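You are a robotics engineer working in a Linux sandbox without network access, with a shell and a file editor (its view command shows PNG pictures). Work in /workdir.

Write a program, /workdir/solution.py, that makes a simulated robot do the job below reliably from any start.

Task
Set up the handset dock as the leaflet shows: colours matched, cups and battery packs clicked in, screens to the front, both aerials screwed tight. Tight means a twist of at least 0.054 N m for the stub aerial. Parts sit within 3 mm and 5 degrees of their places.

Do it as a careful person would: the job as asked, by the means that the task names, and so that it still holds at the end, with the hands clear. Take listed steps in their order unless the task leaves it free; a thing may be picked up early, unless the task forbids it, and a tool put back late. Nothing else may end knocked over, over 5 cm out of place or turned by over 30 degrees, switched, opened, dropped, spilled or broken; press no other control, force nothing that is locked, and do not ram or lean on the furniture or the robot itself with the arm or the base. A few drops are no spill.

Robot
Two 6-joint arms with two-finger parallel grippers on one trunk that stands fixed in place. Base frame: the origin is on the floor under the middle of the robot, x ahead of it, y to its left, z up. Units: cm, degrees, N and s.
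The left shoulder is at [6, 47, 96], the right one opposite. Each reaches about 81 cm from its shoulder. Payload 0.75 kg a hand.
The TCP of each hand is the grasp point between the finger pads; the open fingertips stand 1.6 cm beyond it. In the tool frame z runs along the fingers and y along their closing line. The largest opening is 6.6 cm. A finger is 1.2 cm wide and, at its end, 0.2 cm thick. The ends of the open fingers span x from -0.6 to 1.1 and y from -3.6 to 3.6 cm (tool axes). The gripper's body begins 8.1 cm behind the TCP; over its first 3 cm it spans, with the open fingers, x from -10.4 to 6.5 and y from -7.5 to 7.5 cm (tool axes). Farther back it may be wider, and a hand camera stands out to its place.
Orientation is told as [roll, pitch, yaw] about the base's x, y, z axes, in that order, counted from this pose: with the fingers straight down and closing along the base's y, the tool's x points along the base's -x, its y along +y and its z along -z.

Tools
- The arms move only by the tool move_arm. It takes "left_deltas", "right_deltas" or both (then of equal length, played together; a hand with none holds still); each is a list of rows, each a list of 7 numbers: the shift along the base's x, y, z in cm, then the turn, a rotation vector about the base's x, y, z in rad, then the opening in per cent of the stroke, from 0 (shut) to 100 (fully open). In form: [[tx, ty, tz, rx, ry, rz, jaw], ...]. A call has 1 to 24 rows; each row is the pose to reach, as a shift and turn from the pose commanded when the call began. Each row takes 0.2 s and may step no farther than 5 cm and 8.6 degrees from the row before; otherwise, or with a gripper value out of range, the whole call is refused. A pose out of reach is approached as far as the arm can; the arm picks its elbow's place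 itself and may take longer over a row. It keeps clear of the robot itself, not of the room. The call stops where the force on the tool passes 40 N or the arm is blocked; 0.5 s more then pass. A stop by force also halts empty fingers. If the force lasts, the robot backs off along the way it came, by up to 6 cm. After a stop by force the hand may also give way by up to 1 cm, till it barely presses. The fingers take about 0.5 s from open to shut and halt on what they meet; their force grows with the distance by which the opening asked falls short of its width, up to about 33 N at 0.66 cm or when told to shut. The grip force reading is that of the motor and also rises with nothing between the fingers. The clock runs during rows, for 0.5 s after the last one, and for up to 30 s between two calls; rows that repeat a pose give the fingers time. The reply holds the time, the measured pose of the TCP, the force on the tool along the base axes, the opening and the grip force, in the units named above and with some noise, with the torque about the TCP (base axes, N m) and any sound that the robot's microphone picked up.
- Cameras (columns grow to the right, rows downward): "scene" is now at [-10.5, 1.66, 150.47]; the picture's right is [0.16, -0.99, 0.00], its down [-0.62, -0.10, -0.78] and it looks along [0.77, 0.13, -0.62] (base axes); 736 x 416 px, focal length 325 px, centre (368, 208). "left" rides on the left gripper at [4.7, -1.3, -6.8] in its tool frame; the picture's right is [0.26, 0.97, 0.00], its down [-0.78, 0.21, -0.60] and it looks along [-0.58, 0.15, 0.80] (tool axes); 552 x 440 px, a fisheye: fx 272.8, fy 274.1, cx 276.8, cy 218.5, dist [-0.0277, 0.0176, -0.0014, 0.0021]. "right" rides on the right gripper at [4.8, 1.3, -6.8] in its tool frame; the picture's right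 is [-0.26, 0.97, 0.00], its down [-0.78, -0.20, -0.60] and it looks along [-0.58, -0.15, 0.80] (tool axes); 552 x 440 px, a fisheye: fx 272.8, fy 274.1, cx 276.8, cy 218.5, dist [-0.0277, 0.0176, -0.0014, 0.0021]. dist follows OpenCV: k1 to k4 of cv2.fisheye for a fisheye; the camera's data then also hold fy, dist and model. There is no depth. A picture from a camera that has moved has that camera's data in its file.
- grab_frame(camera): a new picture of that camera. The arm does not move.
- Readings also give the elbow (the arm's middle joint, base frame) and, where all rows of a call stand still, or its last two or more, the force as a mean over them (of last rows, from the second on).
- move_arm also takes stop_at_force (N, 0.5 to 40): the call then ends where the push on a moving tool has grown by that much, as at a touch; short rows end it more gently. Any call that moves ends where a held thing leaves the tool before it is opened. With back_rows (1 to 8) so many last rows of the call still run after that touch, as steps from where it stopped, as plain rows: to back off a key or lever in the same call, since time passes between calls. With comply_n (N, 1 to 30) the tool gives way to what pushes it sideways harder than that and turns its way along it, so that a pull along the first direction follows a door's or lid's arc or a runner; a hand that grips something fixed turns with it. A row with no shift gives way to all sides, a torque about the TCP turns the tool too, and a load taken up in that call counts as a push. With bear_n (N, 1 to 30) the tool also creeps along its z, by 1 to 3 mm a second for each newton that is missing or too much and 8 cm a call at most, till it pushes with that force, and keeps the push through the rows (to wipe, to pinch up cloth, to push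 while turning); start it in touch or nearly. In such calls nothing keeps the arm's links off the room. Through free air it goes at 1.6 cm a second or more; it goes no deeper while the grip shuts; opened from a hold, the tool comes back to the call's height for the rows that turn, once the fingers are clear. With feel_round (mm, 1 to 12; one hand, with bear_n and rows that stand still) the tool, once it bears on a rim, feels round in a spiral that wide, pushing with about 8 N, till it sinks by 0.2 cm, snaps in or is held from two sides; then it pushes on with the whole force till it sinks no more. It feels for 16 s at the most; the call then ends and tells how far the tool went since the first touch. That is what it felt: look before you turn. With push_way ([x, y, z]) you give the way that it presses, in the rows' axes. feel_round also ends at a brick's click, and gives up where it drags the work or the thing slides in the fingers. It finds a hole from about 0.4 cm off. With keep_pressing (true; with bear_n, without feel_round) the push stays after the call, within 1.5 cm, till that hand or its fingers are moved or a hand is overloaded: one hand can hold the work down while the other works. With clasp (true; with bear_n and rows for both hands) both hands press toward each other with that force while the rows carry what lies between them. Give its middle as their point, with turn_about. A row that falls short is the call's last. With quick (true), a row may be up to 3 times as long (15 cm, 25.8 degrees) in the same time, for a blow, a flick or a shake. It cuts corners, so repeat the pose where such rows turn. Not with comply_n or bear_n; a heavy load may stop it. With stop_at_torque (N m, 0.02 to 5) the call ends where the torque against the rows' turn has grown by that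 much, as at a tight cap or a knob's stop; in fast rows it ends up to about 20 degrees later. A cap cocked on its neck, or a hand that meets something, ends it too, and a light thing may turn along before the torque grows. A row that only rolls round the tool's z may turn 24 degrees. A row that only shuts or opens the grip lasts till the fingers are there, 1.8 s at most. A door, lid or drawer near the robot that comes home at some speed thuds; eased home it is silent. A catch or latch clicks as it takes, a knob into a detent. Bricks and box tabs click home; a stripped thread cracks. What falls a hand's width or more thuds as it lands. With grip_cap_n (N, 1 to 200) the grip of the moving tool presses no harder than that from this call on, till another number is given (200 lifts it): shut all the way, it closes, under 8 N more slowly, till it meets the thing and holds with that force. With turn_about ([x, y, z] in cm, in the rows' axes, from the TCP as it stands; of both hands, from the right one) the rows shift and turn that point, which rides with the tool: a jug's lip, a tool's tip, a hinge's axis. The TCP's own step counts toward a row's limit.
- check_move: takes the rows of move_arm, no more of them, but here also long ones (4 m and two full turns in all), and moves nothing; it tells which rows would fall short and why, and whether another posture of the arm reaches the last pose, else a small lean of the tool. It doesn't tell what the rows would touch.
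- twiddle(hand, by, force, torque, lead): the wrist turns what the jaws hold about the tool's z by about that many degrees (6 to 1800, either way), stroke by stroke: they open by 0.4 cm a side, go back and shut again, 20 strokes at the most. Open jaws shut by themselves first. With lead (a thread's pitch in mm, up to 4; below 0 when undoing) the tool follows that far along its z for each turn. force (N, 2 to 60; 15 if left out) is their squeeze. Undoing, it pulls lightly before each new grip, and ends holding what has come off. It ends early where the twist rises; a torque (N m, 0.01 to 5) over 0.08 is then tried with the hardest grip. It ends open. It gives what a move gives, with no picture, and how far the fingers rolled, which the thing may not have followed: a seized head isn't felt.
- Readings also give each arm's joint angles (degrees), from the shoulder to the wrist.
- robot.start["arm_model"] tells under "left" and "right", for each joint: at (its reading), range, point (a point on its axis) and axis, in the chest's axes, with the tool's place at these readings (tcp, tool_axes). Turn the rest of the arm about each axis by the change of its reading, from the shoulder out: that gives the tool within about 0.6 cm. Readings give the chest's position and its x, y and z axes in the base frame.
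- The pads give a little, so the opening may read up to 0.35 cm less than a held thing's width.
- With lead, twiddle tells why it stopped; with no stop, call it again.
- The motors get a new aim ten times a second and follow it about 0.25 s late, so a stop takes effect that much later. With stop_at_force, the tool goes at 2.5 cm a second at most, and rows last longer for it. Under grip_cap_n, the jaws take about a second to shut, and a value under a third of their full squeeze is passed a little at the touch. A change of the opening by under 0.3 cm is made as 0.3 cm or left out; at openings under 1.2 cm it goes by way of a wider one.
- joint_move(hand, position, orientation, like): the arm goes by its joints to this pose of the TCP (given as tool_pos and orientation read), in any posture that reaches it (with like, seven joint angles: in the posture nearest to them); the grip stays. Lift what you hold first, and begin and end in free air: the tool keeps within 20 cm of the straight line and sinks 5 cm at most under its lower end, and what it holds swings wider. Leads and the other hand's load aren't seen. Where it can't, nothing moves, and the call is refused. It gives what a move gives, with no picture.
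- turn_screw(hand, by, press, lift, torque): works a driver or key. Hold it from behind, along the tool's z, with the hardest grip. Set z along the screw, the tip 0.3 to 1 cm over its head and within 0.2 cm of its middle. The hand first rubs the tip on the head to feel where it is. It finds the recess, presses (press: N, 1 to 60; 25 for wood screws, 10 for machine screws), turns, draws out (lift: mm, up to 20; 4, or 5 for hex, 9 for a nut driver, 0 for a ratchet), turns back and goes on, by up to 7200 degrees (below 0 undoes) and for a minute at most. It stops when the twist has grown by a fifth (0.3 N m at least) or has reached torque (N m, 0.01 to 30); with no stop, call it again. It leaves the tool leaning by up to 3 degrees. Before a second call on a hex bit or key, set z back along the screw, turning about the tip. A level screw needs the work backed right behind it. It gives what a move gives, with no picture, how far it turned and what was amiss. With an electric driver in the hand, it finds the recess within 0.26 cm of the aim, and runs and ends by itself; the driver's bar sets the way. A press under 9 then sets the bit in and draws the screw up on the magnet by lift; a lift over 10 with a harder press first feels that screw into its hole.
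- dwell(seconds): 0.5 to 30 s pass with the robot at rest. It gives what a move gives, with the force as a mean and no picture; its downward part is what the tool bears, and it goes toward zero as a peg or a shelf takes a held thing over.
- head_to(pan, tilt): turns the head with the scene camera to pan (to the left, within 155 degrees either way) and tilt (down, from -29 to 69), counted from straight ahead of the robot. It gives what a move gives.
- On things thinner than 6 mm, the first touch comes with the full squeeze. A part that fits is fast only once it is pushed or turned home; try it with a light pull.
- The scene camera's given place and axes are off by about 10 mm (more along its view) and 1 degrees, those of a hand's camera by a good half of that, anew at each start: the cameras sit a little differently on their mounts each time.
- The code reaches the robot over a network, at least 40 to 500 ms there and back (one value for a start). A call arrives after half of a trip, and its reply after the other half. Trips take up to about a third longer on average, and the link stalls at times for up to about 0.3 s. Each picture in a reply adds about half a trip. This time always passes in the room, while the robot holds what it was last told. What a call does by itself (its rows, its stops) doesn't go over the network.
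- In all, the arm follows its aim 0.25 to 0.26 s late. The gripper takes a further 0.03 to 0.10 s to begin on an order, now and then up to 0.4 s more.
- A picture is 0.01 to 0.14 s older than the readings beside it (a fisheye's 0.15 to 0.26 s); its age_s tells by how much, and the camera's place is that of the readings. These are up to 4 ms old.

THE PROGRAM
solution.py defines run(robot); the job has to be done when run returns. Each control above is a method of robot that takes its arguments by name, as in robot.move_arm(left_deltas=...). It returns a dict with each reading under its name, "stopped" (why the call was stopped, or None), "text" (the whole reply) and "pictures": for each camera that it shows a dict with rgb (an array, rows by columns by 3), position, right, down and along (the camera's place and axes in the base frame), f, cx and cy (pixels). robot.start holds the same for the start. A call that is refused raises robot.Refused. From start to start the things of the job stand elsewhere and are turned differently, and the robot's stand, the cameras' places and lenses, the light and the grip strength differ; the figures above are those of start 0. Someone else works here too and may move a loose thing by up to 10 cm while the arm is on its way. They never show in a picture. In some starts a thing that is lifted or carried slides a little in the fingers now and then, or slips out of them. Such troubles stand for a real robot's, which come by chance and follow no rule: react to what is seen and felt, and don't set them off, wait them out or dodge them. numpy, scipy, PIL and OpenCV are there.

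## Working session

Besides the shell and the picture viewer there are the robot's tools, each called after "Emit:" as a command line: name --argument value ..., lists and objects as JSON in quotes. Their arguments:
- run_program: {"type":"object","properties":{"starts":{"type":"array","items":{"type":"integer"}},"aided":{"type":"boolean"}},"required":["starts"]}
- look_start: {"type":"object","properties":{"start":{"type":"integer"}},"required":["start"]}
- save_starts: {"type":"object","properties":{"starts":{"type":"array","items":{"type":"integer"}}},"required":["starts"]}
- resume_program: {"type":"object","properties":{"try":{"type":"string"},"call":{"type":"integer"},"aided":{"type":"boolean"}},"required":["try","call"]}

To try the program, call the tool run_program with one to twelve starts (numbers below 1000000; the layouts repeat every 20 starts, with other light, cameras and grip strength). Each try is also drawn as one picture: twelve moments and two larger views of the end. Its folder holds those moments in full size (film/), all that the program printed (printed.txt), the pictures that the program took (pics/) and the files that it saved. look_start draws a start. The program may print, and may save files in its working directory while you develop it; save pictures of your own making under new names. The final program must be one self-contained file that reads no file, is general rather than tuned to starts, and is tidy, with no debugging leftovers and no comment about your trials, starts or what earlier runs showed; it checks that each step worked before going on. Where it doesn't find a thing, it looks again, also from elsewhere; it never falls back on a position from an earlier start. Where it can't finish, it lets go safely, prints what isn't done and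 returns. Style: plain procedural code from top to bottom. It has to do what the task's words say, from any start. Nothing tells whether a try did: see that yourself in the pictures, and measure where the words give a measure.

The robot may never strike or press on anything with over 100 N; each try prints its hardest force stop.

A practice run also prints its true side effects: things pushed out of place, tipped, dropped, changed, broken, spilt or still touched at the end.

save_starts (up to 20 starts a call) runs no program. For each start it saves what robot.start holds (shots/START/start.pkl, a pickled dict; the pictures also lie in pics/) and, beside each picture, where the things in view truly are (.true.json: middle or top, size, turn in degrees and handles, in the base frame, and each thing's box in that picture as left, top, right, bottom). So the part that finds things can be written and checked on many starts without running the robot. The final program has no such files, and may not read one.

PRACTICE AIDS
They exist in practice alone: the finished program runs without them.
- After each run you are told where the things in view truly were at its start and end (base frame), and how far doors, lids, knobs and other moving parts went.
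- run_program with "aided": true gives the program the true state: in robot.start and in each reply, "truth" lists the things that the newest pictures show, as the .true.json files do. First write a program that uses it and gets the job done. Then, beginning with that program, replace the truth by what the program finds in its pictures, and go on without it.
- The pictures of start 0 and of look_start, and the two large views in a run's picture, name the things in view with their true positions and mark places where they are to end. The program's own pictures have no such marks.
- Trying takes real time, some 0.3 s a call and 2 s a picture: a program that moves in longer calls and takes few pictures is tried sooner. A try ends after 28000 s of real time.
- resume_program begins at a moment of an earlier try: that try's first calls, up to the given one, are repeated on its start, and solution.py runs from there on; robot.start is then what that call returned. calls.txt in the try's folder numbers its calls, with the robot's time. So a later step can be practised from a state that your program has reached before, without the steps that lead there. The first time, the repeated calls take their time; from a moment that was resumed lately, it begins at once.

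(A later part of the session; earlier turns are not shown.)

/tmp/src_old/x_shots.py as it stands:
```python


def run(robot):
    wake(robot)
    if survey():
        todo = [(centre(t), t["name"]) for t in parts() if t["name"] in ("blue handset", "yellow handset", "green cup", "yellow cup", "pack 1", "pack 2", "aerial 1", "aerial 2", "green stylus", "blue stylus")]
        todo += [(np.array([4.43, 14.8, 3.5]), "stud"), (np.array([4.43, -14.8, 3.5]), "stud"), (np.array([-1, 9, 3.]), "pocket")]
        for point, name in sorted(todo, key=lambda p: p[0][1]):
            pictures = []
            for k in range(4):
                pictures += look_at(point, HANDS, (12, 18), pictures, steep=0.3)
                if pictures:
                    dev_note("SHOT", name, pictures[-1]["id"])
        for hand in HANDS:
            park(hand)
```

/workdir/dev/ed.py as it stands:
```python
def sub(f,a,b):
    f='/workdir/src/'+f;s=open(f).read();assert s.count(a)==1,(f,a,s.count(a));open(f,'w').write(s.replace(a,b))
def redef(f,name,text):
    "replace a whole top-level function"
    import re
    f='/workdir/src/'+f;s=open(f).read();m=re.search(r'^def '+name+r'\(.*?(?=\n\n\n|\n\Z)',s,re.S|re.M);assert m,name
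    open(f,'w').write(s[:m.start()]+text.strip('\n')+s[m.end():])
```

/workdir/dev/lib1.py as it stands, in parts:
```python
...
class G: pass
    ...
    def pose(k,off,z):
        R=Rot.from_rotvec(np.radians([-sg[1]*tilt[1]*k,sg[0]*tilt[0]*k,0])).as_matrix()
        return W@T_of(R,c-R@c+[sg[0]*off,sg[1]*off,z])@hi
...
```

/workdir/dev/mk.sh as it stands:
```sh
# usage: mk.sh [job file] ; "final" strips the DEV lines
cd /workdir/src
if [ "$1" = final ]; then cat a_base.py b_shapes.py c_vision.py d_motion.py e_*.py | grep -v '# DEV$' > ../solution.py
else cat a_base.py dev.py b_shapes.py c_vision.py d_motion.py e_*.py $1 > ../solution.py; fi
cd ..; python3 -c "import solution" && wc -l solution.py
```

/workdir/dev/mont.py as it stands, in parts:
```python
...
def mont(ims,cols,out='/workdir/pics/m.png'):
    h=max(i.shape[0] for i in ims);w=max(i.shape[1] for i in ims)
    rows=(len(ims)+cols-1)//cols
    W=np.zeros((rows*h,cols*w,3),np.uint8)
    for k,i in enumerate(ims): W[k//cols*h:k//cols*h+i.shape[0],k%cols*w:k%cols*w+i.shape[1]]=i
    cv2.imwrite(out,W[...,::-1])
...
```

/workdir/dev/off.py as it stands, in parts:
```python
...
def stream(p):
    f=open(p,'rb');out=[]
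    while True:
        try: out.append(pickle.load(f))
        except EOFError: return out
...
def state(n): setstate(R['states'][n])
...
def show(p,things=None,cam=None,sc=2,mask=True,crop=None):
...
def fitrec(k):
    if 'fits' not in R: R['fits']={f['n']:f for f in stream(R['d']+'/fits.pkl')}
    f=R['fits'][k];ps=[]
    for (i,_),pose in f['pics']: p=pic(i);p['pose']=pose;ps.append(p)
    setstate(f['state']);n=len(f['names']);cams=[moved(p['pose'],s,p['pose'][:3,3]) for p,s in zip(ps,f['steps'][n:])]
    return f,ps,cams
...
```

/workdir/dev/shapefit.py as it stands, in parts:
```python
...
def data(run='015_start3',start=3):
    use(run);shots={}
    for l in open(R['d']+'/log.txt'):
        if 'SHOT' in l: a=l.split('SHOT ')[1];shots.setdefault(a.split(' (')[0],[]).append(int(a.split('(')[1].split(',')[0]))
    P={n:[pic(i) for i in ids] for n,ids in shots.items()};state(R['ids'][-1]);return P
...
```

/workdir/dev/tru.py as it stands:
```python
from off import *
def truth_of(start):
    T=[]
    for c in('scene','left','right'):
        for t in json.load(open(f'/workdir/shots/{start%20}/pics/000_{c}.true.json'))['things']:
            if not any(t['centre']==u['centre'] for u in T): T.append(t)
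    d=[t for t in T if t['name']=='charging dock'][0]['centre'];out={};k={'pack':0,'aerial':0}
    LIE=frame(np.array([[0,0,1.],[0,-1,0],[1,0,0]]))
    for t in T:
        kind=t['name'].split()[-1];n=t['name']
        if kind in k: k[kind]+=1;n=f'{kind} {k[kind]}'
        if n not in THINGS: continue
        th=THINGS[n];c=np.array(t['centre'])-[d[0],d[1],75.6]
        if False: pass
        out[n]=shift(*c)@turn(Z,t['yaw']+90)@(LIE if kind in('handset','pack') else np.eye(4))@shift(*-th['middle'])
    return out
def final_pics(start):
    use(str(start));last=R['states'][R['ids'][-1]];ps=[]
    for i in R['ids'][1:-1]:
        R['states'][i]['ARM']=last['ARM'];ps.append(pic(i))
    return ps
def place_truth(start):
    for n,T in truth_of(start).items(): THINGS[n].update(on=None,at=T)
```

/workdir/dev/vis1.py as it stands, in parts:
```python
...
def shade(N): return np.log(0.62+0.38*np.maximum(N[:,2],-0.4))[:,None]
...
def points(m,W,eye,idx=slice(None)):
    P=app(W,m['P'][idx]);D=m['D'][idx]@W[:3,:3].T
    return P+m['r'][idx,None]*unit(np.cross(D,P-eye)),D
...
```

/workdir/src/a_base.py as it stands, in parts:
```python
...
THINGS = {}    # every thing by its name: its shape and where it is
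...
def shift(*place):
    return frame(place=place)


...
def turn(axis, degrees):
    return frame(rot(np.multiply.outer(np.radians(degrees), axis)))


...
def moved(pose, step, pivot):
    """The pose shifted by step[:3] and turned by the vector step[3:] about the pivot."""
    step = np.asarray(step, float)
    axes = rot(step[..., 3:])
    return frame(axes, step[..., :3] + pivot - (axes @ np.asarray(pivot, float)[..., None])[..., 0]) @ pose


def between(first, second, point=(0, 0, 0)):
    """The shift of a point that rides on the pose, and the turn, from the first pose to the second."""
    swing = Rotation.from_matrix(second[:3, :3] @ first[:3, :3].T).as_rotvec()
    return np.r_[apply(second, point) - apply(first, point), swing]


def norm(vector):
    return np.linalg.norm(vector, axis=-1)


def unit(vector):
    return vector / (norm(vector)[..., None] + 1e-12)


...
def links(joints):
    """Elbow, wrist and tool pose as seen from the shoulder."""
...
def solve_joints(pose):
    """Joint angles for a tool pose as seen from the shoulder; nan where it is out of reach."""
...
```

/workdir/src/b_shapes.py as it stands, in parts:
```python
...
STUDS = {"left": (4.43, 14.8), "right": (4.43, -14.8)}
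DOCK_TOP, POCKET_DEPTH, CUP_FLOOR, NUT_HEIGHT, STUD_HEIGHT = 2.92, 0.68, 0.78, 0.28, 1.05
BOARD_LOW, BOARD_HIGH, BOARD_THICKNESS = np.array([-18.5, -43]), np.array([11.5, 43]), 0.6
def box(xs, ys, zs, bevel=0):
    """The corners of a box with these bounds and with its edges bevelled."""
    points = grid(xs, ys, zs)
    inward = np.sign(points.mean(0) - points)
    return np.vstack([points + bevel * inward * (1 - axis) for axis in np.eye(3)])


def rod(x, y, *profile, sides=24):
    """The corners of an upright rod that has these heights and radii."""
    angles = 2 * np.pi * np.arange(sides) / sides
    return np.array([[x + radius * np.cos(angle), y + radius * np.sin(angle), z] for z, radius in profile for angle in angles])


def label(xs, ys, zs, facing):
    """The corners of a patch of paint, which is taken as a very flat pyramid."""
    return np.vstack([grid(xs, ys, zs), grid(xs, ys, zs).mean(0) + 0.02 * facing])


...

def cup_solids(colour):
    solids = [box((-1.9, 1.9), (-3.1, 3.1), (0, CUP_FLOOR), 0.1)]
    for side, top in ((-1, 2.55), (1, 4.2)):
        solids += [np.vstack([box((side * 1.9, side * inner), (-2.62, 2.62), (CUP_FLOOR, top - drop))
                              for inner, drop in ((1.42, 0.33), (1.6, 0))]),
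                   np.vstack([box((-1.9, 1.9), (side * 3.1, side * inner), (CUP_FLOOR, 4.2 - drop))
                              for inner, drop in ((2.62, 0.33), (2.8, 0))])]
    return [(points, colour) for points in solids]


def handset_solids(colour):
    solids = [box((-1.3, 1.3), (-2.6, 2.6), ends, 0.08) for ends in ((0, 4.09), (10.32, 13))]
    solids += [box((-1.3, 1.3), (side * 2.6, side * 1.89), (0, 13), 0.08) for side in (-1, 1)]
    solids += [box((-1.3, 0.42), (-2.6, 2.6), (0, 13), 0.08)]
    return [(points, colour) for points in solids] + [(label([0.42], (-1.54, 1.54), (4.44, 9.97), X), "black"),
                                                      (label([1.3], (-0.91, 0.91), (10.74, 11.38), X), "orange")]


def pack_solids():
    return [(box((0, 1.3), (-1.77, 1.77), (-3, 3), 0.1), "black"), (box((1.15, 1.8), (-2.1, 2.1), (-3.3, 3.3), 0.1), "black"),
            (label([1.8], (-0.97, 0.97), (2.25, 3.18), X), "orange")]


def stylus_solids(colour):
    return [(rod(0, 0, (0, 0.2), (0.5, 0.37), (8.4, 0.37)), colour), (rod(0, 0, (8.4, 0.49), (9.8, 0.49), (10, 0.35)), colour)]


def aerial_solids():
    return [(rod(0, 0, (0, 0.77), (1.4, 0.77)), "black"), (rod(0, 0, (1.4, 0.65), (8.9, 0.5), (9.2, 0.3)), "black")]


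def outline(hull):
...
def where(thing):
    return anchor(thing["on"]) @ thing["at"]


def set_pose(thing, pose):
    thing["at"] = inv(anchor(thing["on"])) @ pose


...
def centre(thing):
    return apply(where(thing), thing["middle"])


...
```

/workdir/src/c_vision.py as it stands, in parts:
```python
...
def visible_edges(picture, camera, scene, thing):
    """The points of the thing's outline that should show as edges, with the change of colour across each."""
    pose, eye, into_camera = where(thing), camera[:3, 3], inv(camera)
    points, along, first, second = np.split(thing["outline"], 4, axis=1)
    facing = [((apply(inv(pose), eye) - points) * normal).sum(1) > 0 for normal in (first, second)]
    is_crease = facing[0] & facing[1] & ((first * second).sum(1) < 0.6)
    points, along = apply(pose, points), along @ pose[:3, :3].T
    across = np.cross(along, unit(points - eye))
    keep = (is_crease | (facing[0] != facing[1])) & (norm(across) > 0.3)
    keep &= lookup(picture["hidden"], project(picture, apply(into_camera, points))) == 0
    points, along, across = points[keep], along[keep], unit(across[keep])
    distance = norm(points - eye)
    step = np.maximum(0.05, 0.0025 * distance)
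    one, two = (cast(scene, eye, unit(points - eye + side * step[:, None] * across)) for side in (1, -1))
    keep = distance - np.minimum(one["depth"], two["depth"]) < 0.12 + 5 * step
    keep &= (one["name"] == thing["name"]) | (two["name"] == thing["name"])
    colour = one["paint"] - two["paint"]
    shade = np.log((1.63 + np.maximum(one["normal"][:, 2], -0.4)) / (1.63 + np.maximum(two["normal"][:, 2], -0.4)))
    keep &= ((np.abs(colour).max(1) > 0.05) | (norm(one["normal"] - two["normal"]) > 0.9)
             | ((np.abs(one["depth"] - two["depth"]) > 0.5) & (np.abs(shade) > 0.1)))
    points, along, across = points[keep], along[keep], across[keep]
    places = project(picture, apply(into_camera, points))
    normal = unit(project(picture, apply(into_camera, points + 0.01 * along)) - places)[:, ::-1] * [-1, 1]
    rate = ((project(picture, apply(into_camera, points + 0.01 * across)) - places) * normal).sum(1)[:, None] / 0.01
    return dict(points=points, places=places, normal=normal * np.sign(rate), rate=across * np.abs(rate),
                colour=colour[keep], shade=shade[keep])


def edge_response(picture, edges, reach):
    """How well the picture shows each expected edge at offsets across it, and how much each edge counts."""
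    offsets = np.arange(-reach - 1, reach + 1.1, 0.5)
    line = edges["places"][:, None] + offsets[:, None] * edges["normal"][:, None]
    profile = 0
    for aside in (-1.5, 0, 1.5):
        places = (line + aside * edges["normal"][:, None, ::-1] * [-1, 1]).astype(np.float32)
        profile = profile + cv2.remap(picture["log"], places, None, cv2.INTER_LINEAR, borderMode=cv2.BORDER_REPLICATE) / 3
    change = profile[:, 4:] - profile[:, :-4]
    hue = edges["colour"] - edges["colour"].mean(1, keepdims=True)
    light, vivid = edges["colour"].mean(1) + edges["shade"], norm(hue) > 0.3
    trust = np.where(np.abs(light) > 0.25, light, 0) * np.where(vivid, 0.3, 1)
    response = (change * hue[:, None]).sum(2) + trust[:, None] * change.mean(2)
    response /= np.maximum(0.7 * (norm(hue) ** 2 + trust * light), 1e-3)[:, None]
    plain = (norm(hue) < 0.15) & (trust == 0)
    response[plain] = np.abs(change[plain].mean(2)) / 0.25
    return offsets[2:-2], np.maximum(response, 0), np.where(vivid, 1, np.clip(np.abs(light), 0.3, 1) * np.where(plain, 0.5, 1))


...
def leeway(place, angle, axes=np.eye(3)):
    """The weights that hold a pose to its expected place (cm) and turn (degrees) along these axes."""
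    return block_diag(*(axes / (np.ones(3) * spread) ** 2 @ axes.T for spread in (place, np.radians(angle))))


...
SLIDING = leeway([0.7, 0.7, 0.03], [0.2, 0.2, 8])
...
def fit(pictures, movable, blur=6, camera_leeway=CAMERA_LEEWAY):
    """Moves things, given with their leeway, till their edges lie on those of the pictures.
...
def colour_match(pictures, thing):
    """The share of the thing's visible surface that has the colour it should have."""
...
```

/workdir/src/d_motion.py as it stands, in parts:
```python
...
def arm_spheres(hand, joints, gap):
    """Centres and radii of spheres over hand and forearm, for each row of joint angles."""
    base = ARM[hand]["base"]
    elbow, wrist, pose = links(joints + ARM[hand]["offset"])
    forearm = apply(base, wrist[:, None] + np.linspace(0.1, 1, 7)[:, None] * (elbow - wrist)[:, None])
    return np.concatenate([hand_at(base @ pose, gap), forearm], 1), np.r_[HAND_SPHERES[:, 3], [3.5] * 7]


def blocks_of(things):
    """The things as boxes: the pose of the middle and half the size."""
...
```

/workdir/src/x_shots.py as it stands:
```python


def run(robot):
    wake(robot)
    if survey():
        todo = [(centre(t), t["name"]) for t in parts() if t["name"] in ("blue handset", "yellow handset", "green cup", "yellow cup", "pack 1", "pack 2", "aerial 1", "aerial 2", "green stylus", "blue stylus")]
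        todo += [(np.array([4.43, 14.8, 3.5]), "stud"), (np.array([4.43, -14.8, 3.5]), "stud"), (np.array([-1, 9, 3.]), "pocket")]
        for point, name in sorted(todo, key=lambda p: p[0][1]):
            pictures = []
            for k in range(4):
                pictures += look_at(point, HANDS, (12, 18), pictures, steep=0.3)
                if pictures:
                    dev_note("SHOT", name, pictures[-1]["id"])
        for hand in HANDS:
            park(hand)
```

View /workdir/pics/m.png

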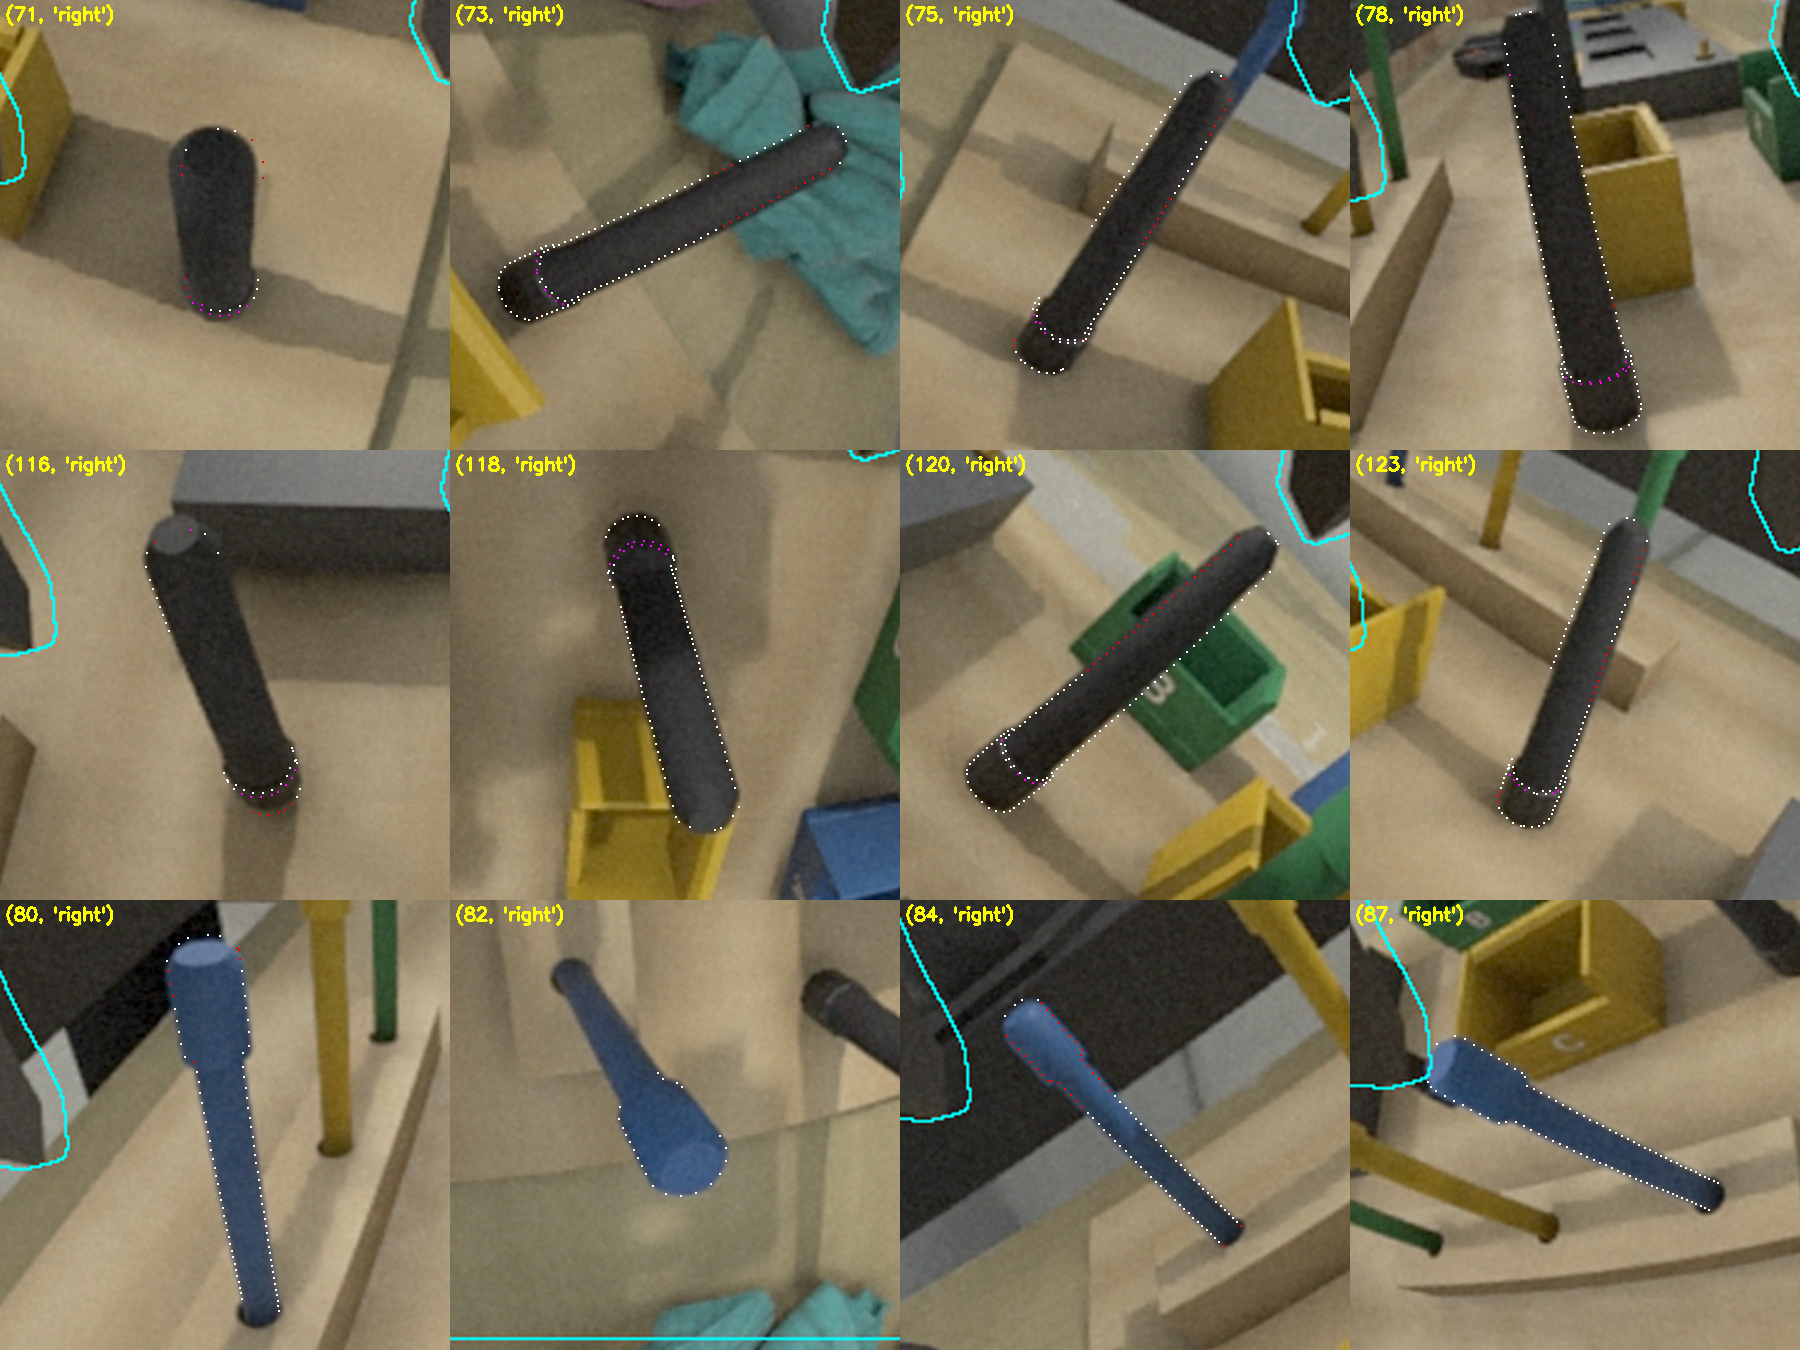

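```bash
cd /workdir; python3 - <<'EOF'
import sys,re;sys.path.insert(0,'dev')
from ed import *
sub('c_vision.py','''(norm(across) > 0.3)
''','''(norm(across) > 0.12)
''')
sub('c_vision.py','''    points, along, across = points[keep], along[keep], unit(across[keep])
''','''    points, along, across, length = points[keep], along[keep], unit(across[keep]), norm(across[keep])
''')
sub('c_vision.py','''colour=colour[keep], shade=shade[keep])''','''colour=colour[keep], shade=shade[keep], length=np.minimum(2.5 * length[keep], 1))''')
sub('c_vision.py','''    return offsets[2:-2], np.maximum(response, 0), np.where(vivid, 1, np.clip(np.abs(light), 0.3, 1) * np.where(plain, 0.5, 1))''',
'''    weight = np.where(vivid, 1, np.clip(np.abs(light), 0.3, 1) * np.where(plain, 0.5, 1))
    return offsets[2:-2], np.maximum(response, 0), weight * edges["length"]''')
redef('b_shapes.py','cup_solids','''
def cup_solids(colour):
    solids = [box((-1.9, 1.9), (-3.1, 3.1), (0, CUP_FLOOR), 0.08), box((-1.9, -1.52), (-2.68, 2.68), (CUP_FLOOR, 2.57)),
              np.vstack([box((1.9, inner), (-2.68, 2.68), (CUP_FLOOR, top)) for inner, top in ((1.38, 3.95), (1.6, 4.2))])]
    solids += [np.vstack([box((-1.9, 1.9), (side * 3.1, side * inner), (CUP_FLOOR, top)) for inner, top in ((2.68, 3.95), (2.88, 4.2))])
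               for side in (-1, 1)]
    return [(points, colour) for points in solids]
''')
redef('b_shapes.py','handset_solids','''
def handset_solids(colour):
    solids = [box((-1.3, 1.3), (-2.6, 2.6), ends, 0.08) for ends in ((0, 4.09), (10.33, 13))]
    solids += [box((-1.3, 1.3), (side * 2.6, side * 1.89), (0, 13), 0.08) for side in (-1, 1)]
    solids += [box((-1.3, BAY_FLOOR), (-2.6, 2.6), (0, 13), 0.08)]
    return [(points, colour) for points in solids] + [(label([BAY_FLOOR], (-1.59, 1.59), (4.39, 10), X), "black"),
                                                      (label([1.3], (-0.91, 0.91), (10.72, 11.35), X), "orange")]
''')
redef('b_shapes.py','pack_solids','''
def pack_solids():
    return [(box((0, 1.2), (-1.8, 1.8), (-3.02, 3.02), 0.08), "black"), (box((1, 1.8), (-2.09, 2.09), (-3.29, 3.29), 0.09), "black"),
            (label([1.8], (-0.93, 0.93), (2.29, 3.21), X), "orange")]
''')
redef('b_shapes.py','stylus_solids','''
def stylus_solids(colour):
    return [(rod(0, 0, (0, 0.2), (0.5, 0.36), (8.4, 0.36)), colour), (rod(0, 0, (8.4, 0.52), (9.8, 0.52), (10, 0.33)), colour)]
''')
redef('b_shapes.py','aerial_solids','''
def aerial_solids():
    return [(rod(0, 0, (0, 0.79), (1.45, 0.79)), "black"), (rod(0, 0, (1.45, 0.68), (8.9, 0.46), (9.2, 0.25)), "black")]
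''')
sub('b_shapes.py','''DOCK_TOP, POCKET_DEPTH, CUP_FLOOR, NUT_HEIGHT, STUD_HEIGHT = 2.92, 0.68, 0.78, 0.28, 1.05''','''DOCK_TOP, POCKET_DEPTH, CUP_FLOOR, BAY_FLOOR, NUT_HEIGHT, STUD_HEIGHT = 2.92, 0.68, 0.8, 0.36, 0.28, 1.05''')
EOF
sh dev/mk.sh x_shots.py; cat > /tmp/s4.py <<'EOF'
import sys;sys.path.insert(0,'/workdir/dev')
from shapefit import *
P=data();ims=[]
for n in('aerial 1','aerial 2'):
  t=THINGS[n];T=where(t)
  for p in P[n]:
    set_pose(t,T);c=fit([p],[(t,leeway(.3,1))],6)[0];print(n,p['id'],between(T,where(t),t['middle'])*[1,1,1,57,57,57],t['support'],np.degrees(p['joints']).round())
    ims.append(show(p,[t],c,4,crop=640))
mont([ims[k] for k in(0,2,3,4,6,7)],3)
EOF
python3 /tmp/s4.py
```

```text
1613 solution.py
aerial 1 (71, 'right') [-0.13  0.07  0.04 -0.28  0.13 -0.  ] 0.6441668956658286 [ 12.  13. 118.  -6.  50. -13.]
aerial 1 (73, 'right') [-0.01  0.04  0.07 -0.14  0.07 -0.  ] 0.9094555544479022 [ 26.  42.  82. -23.  99.  69.]
aerial 1 (75, 'right') [-0.1  -0.02  0.04  0.03  0.17  0.01] 0.8185249676685185 [ -7.  31.  93.  17.  87. 147.]
aerial 1 (78, 'right') [-0.15  0.07  0.03  0.13 -0.18  0.01] 0.932213470703667 [ -22.   22.  118.   42.   68. -139.]
aerial 2 (116, 'right') [-0.05 -0.12  0.09  0.14 -0.15  0.  ] 0.794758136806154 [ 30.  18. 108.   9.  52. -82.]
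aerial 2 (118, 'right') [ 0.03 -0.06  0.06 -0.17 -0.22  0.  ] 0.8916948339945528 [ 59.  41.  88. -37.  85. -33.]
aerial 2 (120, 'right') [ 0.09  0.09 -0.   -0.1  -0.11  0.01] 0.8932346818568576 [ 68.  20. 126. -65.  57.  73.]
aerial 2 (123, 'right') [-0.02 -0.11 -0.03 -0.04  0.13 -0.  ] 0.8818928622099095 [ 25.  44.  67.  12. 101. 159.]
```

View /workdir/pics/m.png

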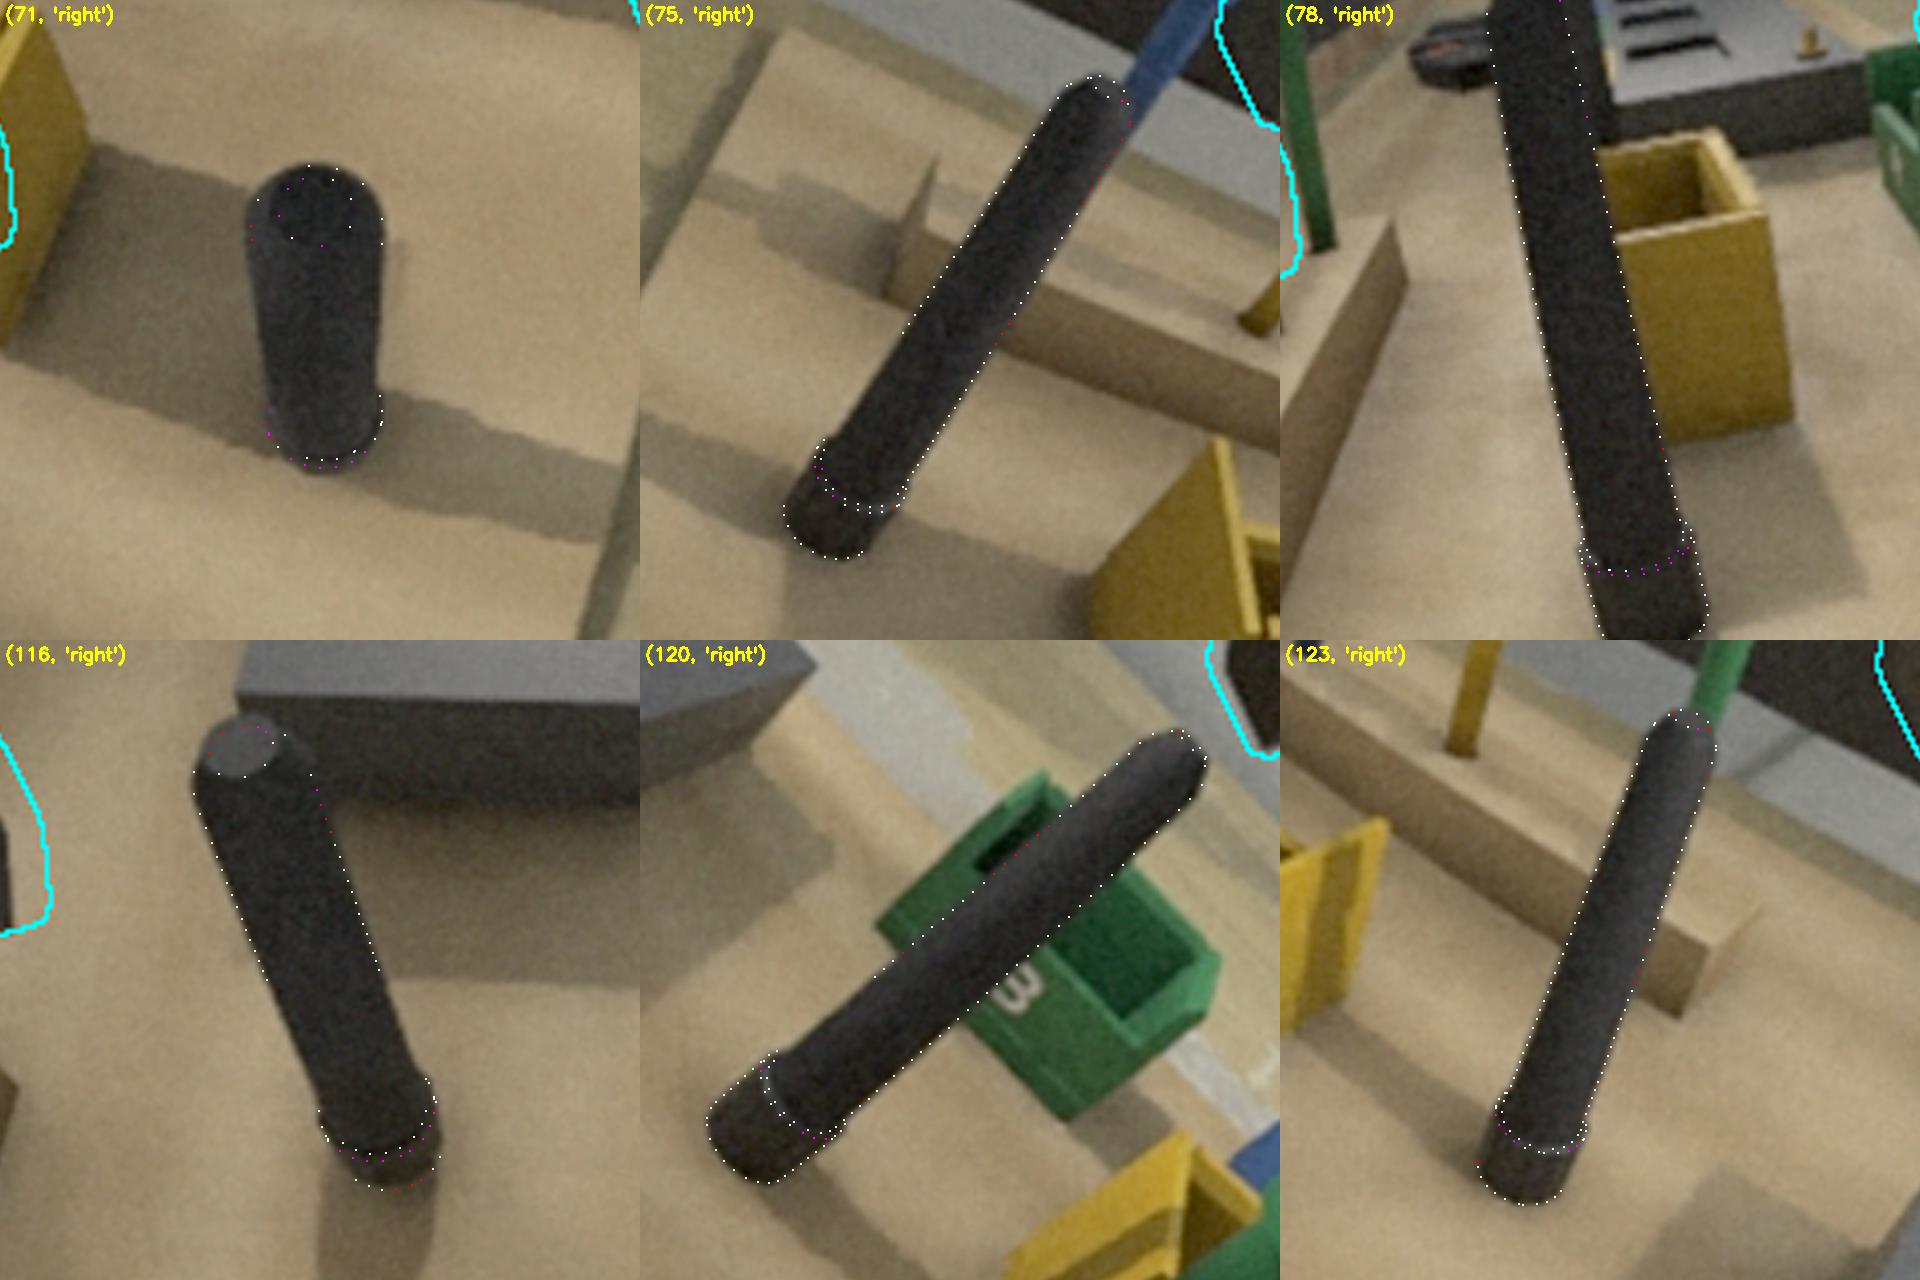

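```bash
cd /workdir; sed -i 's/(1.45, 0.68), (8.9, 0.46), (9.2, 0.25)/(1.45, 0.68), (8.85, 0.48), (9.2, 0.27)/' src/b_shapes.py; sh dev/mk.sh x_shots.py; cat > /tmp/s5.py <<'EOF'
import sys;sys.path.insert(0,'/workdir/dev')
from shapefit import *
for run in('014_start10','014_start0'):
    use(run);F=stream(R['d']+'/fits.pkl');seen=set();log=open(R['d']+'/log.txt').read().split('\n')
    for f in F:
        if f['state']['link'].get('working') and len(f['pics'])==1 and f['pics'][0][0] not in seen and f['pics'][0][0][0]==f['state']['calls']:
            seen.add(f['pics'][0][0]);_,ps,_=fitrec(f['n']);ts=[THINGS[n] for n in f['names']];t=ts[0];old=t['support'];c0=centre(t)
            k=[i for i,l in enumerate(log) if f" fit {f['n']} [" in l][0]
            tr=np.array(log[k+1].split('[')[2].split(']')[0].split(),float) if 'TRUTH' in log[k+1] else c0
            for x,p in zip(ts,f['poses']): set_pose(x,p)
            fit(ps,list(zip(ts,f['prior'])),8);T=where(t);s=t['support'];n=t['shown'];e=centre(t)-tr;fl=[]
            for flip in(turn(X,180),turn(Y,180),turn(Z,180)):
                set_pose(t,T@shift(*t['middle'])@flip@shift(*-t['middle']));fit(ps,[(t,f['prior'][0])],4);fl+=[f"{t['support']:.2f}/{t['shown']:.0f}"]
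            print(f['n'],t['name'],t['on'],f'{old:.2f} -> {s:.2f}/{n:.0f}',(c0-tr).round(2),e.round(2),*fl)
use('015_start3')
for name in('yellow handset','blue cup'):
  out=[]
  for i in R['ids'][30:]:
    p=pic(i);t=THINGS[name];T=where(t);m=colour_match([p],t)
    if m>.2: fit([p],[(t,SLIDING)],4);out.append(f"{i}:{t['support']:.2f}/{norm(between(T,where(t),t['middle'])[:3]):.2f}")
  print(name,*out)
EOF
python3 /tmp/s5.py
```

```text
1613 solution.py
75 green cup None 0.65 -> 0.79/117 [0.03 0.09 0.01] [0.04 0.13 0.01] 0.47/84 0.49/81 0.51/110
76 green cup None 0.69 -> 0.79/128 [0.03 0.17 0.03] [0.02 0.15 0.02] 0.54/90 0.54/87 0.53/115
77 green cup right 0.71 -> 0.83/104 [0.   0.09 0.12] [0.02 0.07 0.05] 0.77/66 0.74/63 0.65/88
78 green cup None 0.58 -> 0.75/121 [ 0.1  -0.07  0.  ] [ 0.09 -0.    0.01] 0.35/84 0.35/82 0.41/107
107 green cup None 0.74 -> 0.90/162 [0.04 0.07 0.  ] [ 0.06  0.03 -0.01] 0.81/136 0.79/135 0.34/162
108 green cup None 0.67 -> 0.87/151 [ 0.14 -0.08  0.02] [ 0.16 -0.08  0.01] 0.72/131 0.72/131 0.53/155
109 green cup left 0.63 -> 0.85/118 [-0.03  0.04  0.1 ] [-0.03  0.02  0.04] 0.78/95 0.78/96 0.62/119
110 green cup left 0.52 -> 0.67/126 [-0.09  0.05  0.13] [-0.09  0.03  0.08] 0.57/102 0.58/102 0.46/127
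115 green cup left 0.58 -> 0.60/109 [-0.01  0.15  0.06] [-0.02  0.08  0.01] 0.58/88 0.59/88 0.46/109
120 green cup left 0.68 -> 0.79/120 [0.01 0.16 0.1 ] [0.01 0.13 0.07] 0.72/100 0.72/100 0.55/123
121 green cup left 0.65 -> 0.74/105 [-0.04  0.11  0.09] [-0.04  0.07  0.05] 0.64/80 0.61/80 0.46/104
122 green cup dock 0.69 -> 0.82/132 [-0.08  0.12  0.21] [-0.07  0.07  0.11] 0.81/108 0.83/105 0.51/136
123 blue cup None 0.70 -> 0.85/121 [0.04 0.11 0.02] [0.06 0.15 0.02] 0.45/56 0.48/54 0.64/112
124 blue cup None 0.68 -> 0.83/124 [0.08 0.18 0.03] [0.06 0.16 0.02] 0.62/86 0.65/81 0.56/107
125 blue cup right 0.74 -> 0.82/108 [ 0.04 -0.02  0.13] [ 0.02 -0.01  0.1 ] 0.73/70 0.74/69 0.68/94
126 blue cup None 0.77 -> 0.86/117 [0.02 0.07 0.01] [0.02 0.08 0.  ] 0.65/84 0.65/81 0.63/106
127 blue cup None 0.81 -> 0.89/154 [-0.01  0.12  0.01] [-0.   0.1  0. ] 0.77/127 0.76/128 0.69/152
128 blue cup None 0.80 -> 0.91/167 [-0.06  0.15  0.01] [-0.04  0.11 -0.01] 0.79/134 0.80/133 0.54/158
129 blue cup left 0.71 -> 0.84/109 [-0.04 -0.02  0.03] [-0.04  0.03  0.01] 0.77/86 0.76/87 0.63/109
130 blue cup left 0.60 -> 0.78/97 [-0.04 -0.11  0.1 ] [-0.04 -0.04  0.12] 0.68/79 0.67/80 0.48/99
131 blue cup left 0.74 -> 0.87/91 [-0.   -0.12  0.07] [-0.01 -0.06  0.11] 0.78/70 0.78/70 0.58/91
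132 blue cup dock 0.67 -> 0.80/104 [-0.11 -0.07  0.14] [-0.02 -0.06  0.15] 0.75/77 0.72/82 0.60/112
133 yellow cup None 0.61 -> 0.76/127 [-0.04 -0.07 -0.  ] [0.01 0.1  0.02] 0.59/98 0.59/98 0.44/117
134 yellow cup None 0.57 -> 0.75/129 [ 0.   -0.07 -0.02] [-0.   -0.11 -0.01] 0.70/98 0.71/99 0.51/121
143 yellow cup None 0.96 -> 0.85/98 [0.06 0.1  0.  ] [ 0.08 -0.11 -0.01] 0.59/127 0.94/116 0.79/98
144 yellow cup None 0.94 -> 0.94/97 [0.05 0.12 0.02] [0.05 0.12 0.02] 0.58/129 0.93/119 0.92/96
145 yellow cup right 0.95 -> 0.96/75 [ 0.03 -0.06 -0.  ] [ 0.03 -0.07 -0.  ] 0.63/91 0.88/94 0.96/75
146 yellow cup None 0.92 -> 0.95/88 [-0.03 -0.02  0.01] [-0.01  0.01  0.  ] 0.68/106 0.92/100 0.90/88
147 yellow cup None 0.45 -> 0.43/94 [ 0.05 -0.56  0.01] [ 0.05 -0.66  0.  ] 0.94/80 0.95/78 0.38/94
79 green cup None 0.76 -> 0.80/153 [-0.04 -0.06  0.02] [-0.06 -0.03  0.02] 0.73/110 0.75/113 0.58/152
80 green cup None 0.50 -> 0.30/132 [-0.36 -0.17 -0.02] [-0.29 -0.49  0.02] 0.36/123 0.36/122 0.26/139
109 green cup None 0.77 -> 0.81/161 [-0.14 -0.11  0.01] [-0.14 -0.07  0.  ] 0.76/140 0.75/142 0.56/169
110 green cup None 0.68 -> 0.75/134 [-0.05 -0.11  0.02] [-0.04 -0.06  0.01] 0.67/125 0.68/127 0.57/140
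111 green cup right 0.81 -> 0.92/97 [0.03 0.1  0.01] [0.03 0.08 0.01] 0.87/87 0.86/86 0.73/107
112 green cup None 0.80 -> 0.85/159 [-0.01  0.06  0.01] [-0.01  0.1   0.  ] 0.83/140 0.84/143 0.63/166
113 green cup None 0.84 -> 0.95/140 [0.14 0.15 0.01] [0.13 0.11 0.  ] 0.94/131 0.95/130 0.76/140
114 green cup None 0.79 -> 0.85/80 [0.18 0.12 0.  ] [ 0.13  0.1  -0.  ] 0.93/55 0.93/53 0.74/89
115 green cup left 0.95 -> 0.95/54 [0.07 0.05 0.15] [ 0.07 -0.    0.08] 0.93/43 0.93/43 0.95/55
116 green cup left 0.69 -> 0.77/53 [0.15 0.01 0.19] [ 0.14 -0.03  0.15] 0.69/56 0.67/43 0.72/55
117 green cup left 0.88 -> 0.86/40 [0.18 0.11 0.02] [0.18 0.02 0.03] 0.85/17 0.85/17 0.87/44
118 green cup dock 0.82 -> 0.95/131 [0.08 0.09 0.23] [0.08 0.01 0.18] 0.89/127 0.89/125 0.68/137
119 blue cup None 0.82 -> 0.90/127 [-0.02 -0.08  0.04] [-0.03 -0.06  0.03] 0.71/98 0.72/98 0.70/118
120 blue cup None 0.78 -> 0.90/129 [-0.1  -0.07  0.04] [-0.11 -0.07  0.03] 0.75/92 0.76/93 0.75/115
121 blue cup right 0.77 -> 0.88/101 [0.03 0.06 0.13] [0.01 0.06 0.05] 0.82/68 0.82/70 0.79/90
122 blue cup None 0.84 -> 0.91/127 [-0.02  0.03  0.02] [-0.02  0.06  0.01] 0.70/98 0.71/98 0.72/118
123 blue cup None 0.89 -> 0.92/131 [0.01 0.01 0.03] [0.   0.   0.02] 0.71/98 0.71/98 0.73/119
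124 blue cup None 0.80 -> 0.93/139 [0.01 0.03 0.04] [0.01 0.03 0.03] 0.76/91 0.77/91 0.80/117
157 blue cup None 0.88 -> 0.89/130 [0.05 0.08 0.03] [0.05 0.08 0.02] 0.71/98 0.71/98 0.72/120
158 blue cup None 0.82 -> 0.92/139 [-0.    0.12  0.02] [-0.01  0.12  0.  ] 0.75/92 0.76/92 0.77/119
159 blue cup left 0.78 -> 0.88/97 [ 0.16 -0.04  0.32] [ 0.13 -0.04  0.27] 0.80/68 0.81/69 0.81/94
160 blue cup left 0.78 -> 0.90/97 [ 0.22 -0.05  0.24] [ 0.24 -0.05  0.19] 0.93/58 0.94/59 0.88/84
161 blue cup left 0.77 -> 0.87/83 [ 0.3  -0.12  0.14] [ 0.31 -0.11  0.07] 0.95/54 0.95/54 0.64/86
162 blue cup dock 0.82 -> 0.94/93 [ 0.22 -0.14  0.33] [ 0.26 -0.16  0.34] 0.92/70 0.93/72 0.86/96
163 yellow cup None 0.67 -> 0.88/121 [-0.06 -0.08  0.03] [-0.06  0.01  0.03] 0.60/93 0.60/89 0.64/112
164 yellow cup None 0.78 -> 0.88/156 [-0.06  0.03  0.05] [-0.06  0.    0.04] 0.81/118 0.79/115 0.72/142
165 yellow cup right 0.78 -> 0.89/129 [0.03 0.09 0.17] [0.03 0.06 0.11] 0.86/95 0.87/92 0.79/118
166 yellow cup None 0.77 -> 0.89/121 [-0.04  0.05  0.02] [-0.04  0.06  0.01] 0.65/91 0.65/88 0.62/114
167 yellow cup None 0.87 -> 0.95/127 [-0.02  0.04  0.02] [-0.02  0.09  0.01] 0.85/117 0.86/119 0.79/134
168 yellow cup None 0.89 -> 0.87/77 [0.01 0.05 0.02] [0.01 0.11 0.02] 0.80/52 0.78/51 0.87/88
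169 yellow cup right 0.96 -> 0.94/61 [ 0.05 -0.07  0.06] [ 0.04 -0.03  0.07] 0.93/39 0.90/39 0.94/68
170 yellow cup right 0.90 -> 0.95/62 [ 0.02 -0.    0.22] [0.01 0.03 0.22] 0.93/39 0.90/39 0.94/68
171 yellow cup right 0.69 -> 0.79/36 [-0.01 -0.11  0.03] [-0.05 -0.06  0.18] 0.76/14 0.76/14 0.78/45
172 yellow cup dock 0.72 -> 0.93/132 [ 0.02 -0.09  0.09] [ 0.01 -0.02  0.09] 0.83/126 0.83/128 0.63/138
yellow handset 78:0.34/0.10 87:0.92/0.16 89:0.88/0.32 116:0.91/0.63 131:0.75/0.13 133:0.92/0.17 135:0.87/0.22 139:0.93/0.09 144:0.78/0.06 146:0.94/0.17 150:0.91/0.29 153:0.94/0.04 155:0.97/0.06 157:0.69/0.11 159:0.94/0.24 161:0.87/0.12 163:0.94/0.10 165:0.83/0.04 167:0.94/0.83 170:0.94/1.05 172:0.00/0.08 174:0.35/0.58 176:0.00/0.02 178:0.30/0.60 180:0.92/1.37 182:0.30/0.80 184:0.02/0.17 187:0.80/1.60
blue cup 71:0.92/0.12 73:0.91/0.06 78:0.92/0.15 80:0.90/0.06 82:0.89/0.08 87:0.83/0.23 89:0.90/0.07 91:0.64/0.16 94:0.75/0.21 96:0.85/0.62 103:0.92/0.32 105:0.90/0.27 107:0.74/0.31 109:0.95/0.22 112:0.90/0.31 114:0.82/0.22 118:0.77/0.51 120:0.79/0.29 123:0.67/0.33 125:0.78/0.22 139:0.53/0.02 142:0.92/0.08 144:0.74/0.09 153:0.95/0.07 155:0.90/0.15 178:0.87/0.24 180:0.69/0.17
```

```bash
cd /workdir; cat > /tmp/s6.py <<'EOF'
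import sys;sys.path.insert(0,'/workdir/dev')
from shapefit import *
use('015_start3');C=stream(R['d']+'/calls.pkl')
def gapto(h,J,names):
    c,r=arm_spheres(h,J,6.6);out=[]
    for n in names:
        (pose,half),=blocks_of([THINGS[n]]);o=np.abs((c-pose[:3,3])@pose[:3,:3])-half;g=norm(np.maximum(o,0))+np.minimum(o.max(2),0)-r;out.append(g.min(1))
    return np.array(out).round(1)
for lo,hi,i,name in((89,97,89,'blue cup'),(163,171,163,'yellow handset')):
  state(i)
  for c in C:
    if lo<c['n']<hi and c['rows']:
        st=links(c['before'])[2];J=solve_joints(np.array([moved(st,r[:6],st[:3,3]) for r in c['rows']]))
        print(c['n'],c['h'],'aim gap',gapto(c['h'],J,[name])[0],'\n    end sensed gap',gapto(c['h'],c['q'][None],[name])[0],'lag',np.degrees(J[-1]-c['q']).round(1),'bias',np.degrees(c['bias']).round(1),'q',np.degrees(c['q']).round(),'F',c['F'])
EOF
python3 /tmp/s6.py
```

```text
90 right aim gap [3.7 3.3 3.  2.7 2.5 2.4 2.3 2.3 2.3 2.5 2.6 2.9 3.1 3.4 3.7 4.1 1.8 1.8] 
    end sensed gap [1.3] lag [-0.2 -0.3 -1.   0.4  0.4 -0.1] bias [ 0.   0.2 -0.7  0.   0.   0. ] q [   2.   49.   75.   24.   99. -138.] F [-8.4, -0.3, 3.0]
92 right aim gap [3.3 3.  2.6 2.3 2.1 1.8 1.6 1.4 1.3 1.2 1.3 1.4 1.6 1.9 2.2 2.6] 
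    end sensed gap [1.5] lag [ 0.3 -1.9 -0.2  0.   0.3  0.6] bias [ 0.   0.2 -0.7  0.   0.   0. ] q [ 17.  41.  79.   5.  93. -29.] F [10.1, 1.9, -2.9]
93 right aim gap [3.  3.5 4.  4.5 5.  5.6 6.1 6.6 7.2 7.7 8.2 8.6 8.6 8.7 7.4 7.4] 
    end sensed gap [7.2] lag [ 0.2 -0.3 -0.1 -0.2  0.1  0.2] bias [ 0.   0.2 -0.7  0.   0.   0. ] q [ 31.  38.  82. -13.  89.  74.] F [1.4, -0.2, 3.0]
95 right aim gap [7.3 6.9 6.4 6.  5.5 5.1 4.7 4.3 4.3] 
    end sensed gap [3.8] lag [-0.3 -1.8  0.  -0.   0.1  0.2] bias [ 0.   0.2 -0.7  0.   0.   0. ] q [ 27.  34.  88.  -7.  82. 115.] F [8.3, 3.8, -3.8]
164 left aim gap [4.  4.2 4.2 3.7 3.3 3.  2.7 2.6 2.6 2.7 3.1 3.7 4.6 5.6 2.5 2.5] 
    end sensed gap [1.9] lag [ 0.2 -0.2 -1.  -0.2  0.1  0.5] bias [ 0.   0.2 -0.7  0.   0.   0. ] q [-34.  51.  58. -10.  90. 142.] F [-6.3, 3.8, 2.2]
166 left aim gap [2.  1.9 1.8 1.7 1.6 1.6 1.6 1.7 1.8 1.9 2.  2.1 2.1 2.2 2.2 2.5 3.1 3.9 3.9] 
    end sensed gap [3.3] lag [ 0.2 -1.7  0.  -0.6 -0.1  0.2] bias [ 0.   0.2 -0.7  0.   0.   0. ] q [-12.  33. 106. -60.  54.  94.] F [6.4, -1.2, -4.3]
168 left aim gap [4.7 4.  3.5 2.9 2.5 2.1 1.7 1.5 1.3 1.2 1.2 1.3 1.4 1.5 1.7 1.8 2.  1.9 1.7] 
    end sensed gap [1.] lag [-0.2 -0.3 -1.   0.   0.4 -0.3] bias [ 0.   0.2 -0.7  0.   0.   0. ] q [-36.  40.  81.  -9.  75. -27.] F [-7.3, 5.6, 1.5]
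169 left aim gap [1.5 1.4 1.3 1.4 1.5 1.8 2.1 2.5 3.1 3.7 4.5 5.4 6.3 7.1 7.5 8.  4.8 1.8 1.8] 
    end sensed gap [1.1] lag [-0.1 -0.5 -0.6  0.4  0.2  0.1] bias [ 0.   0.2 -0.7  0.   0.   0. ] q [ -57.   56.   59.   37.   95. -136.] F [-3.7, 6.7, 2.3]
```

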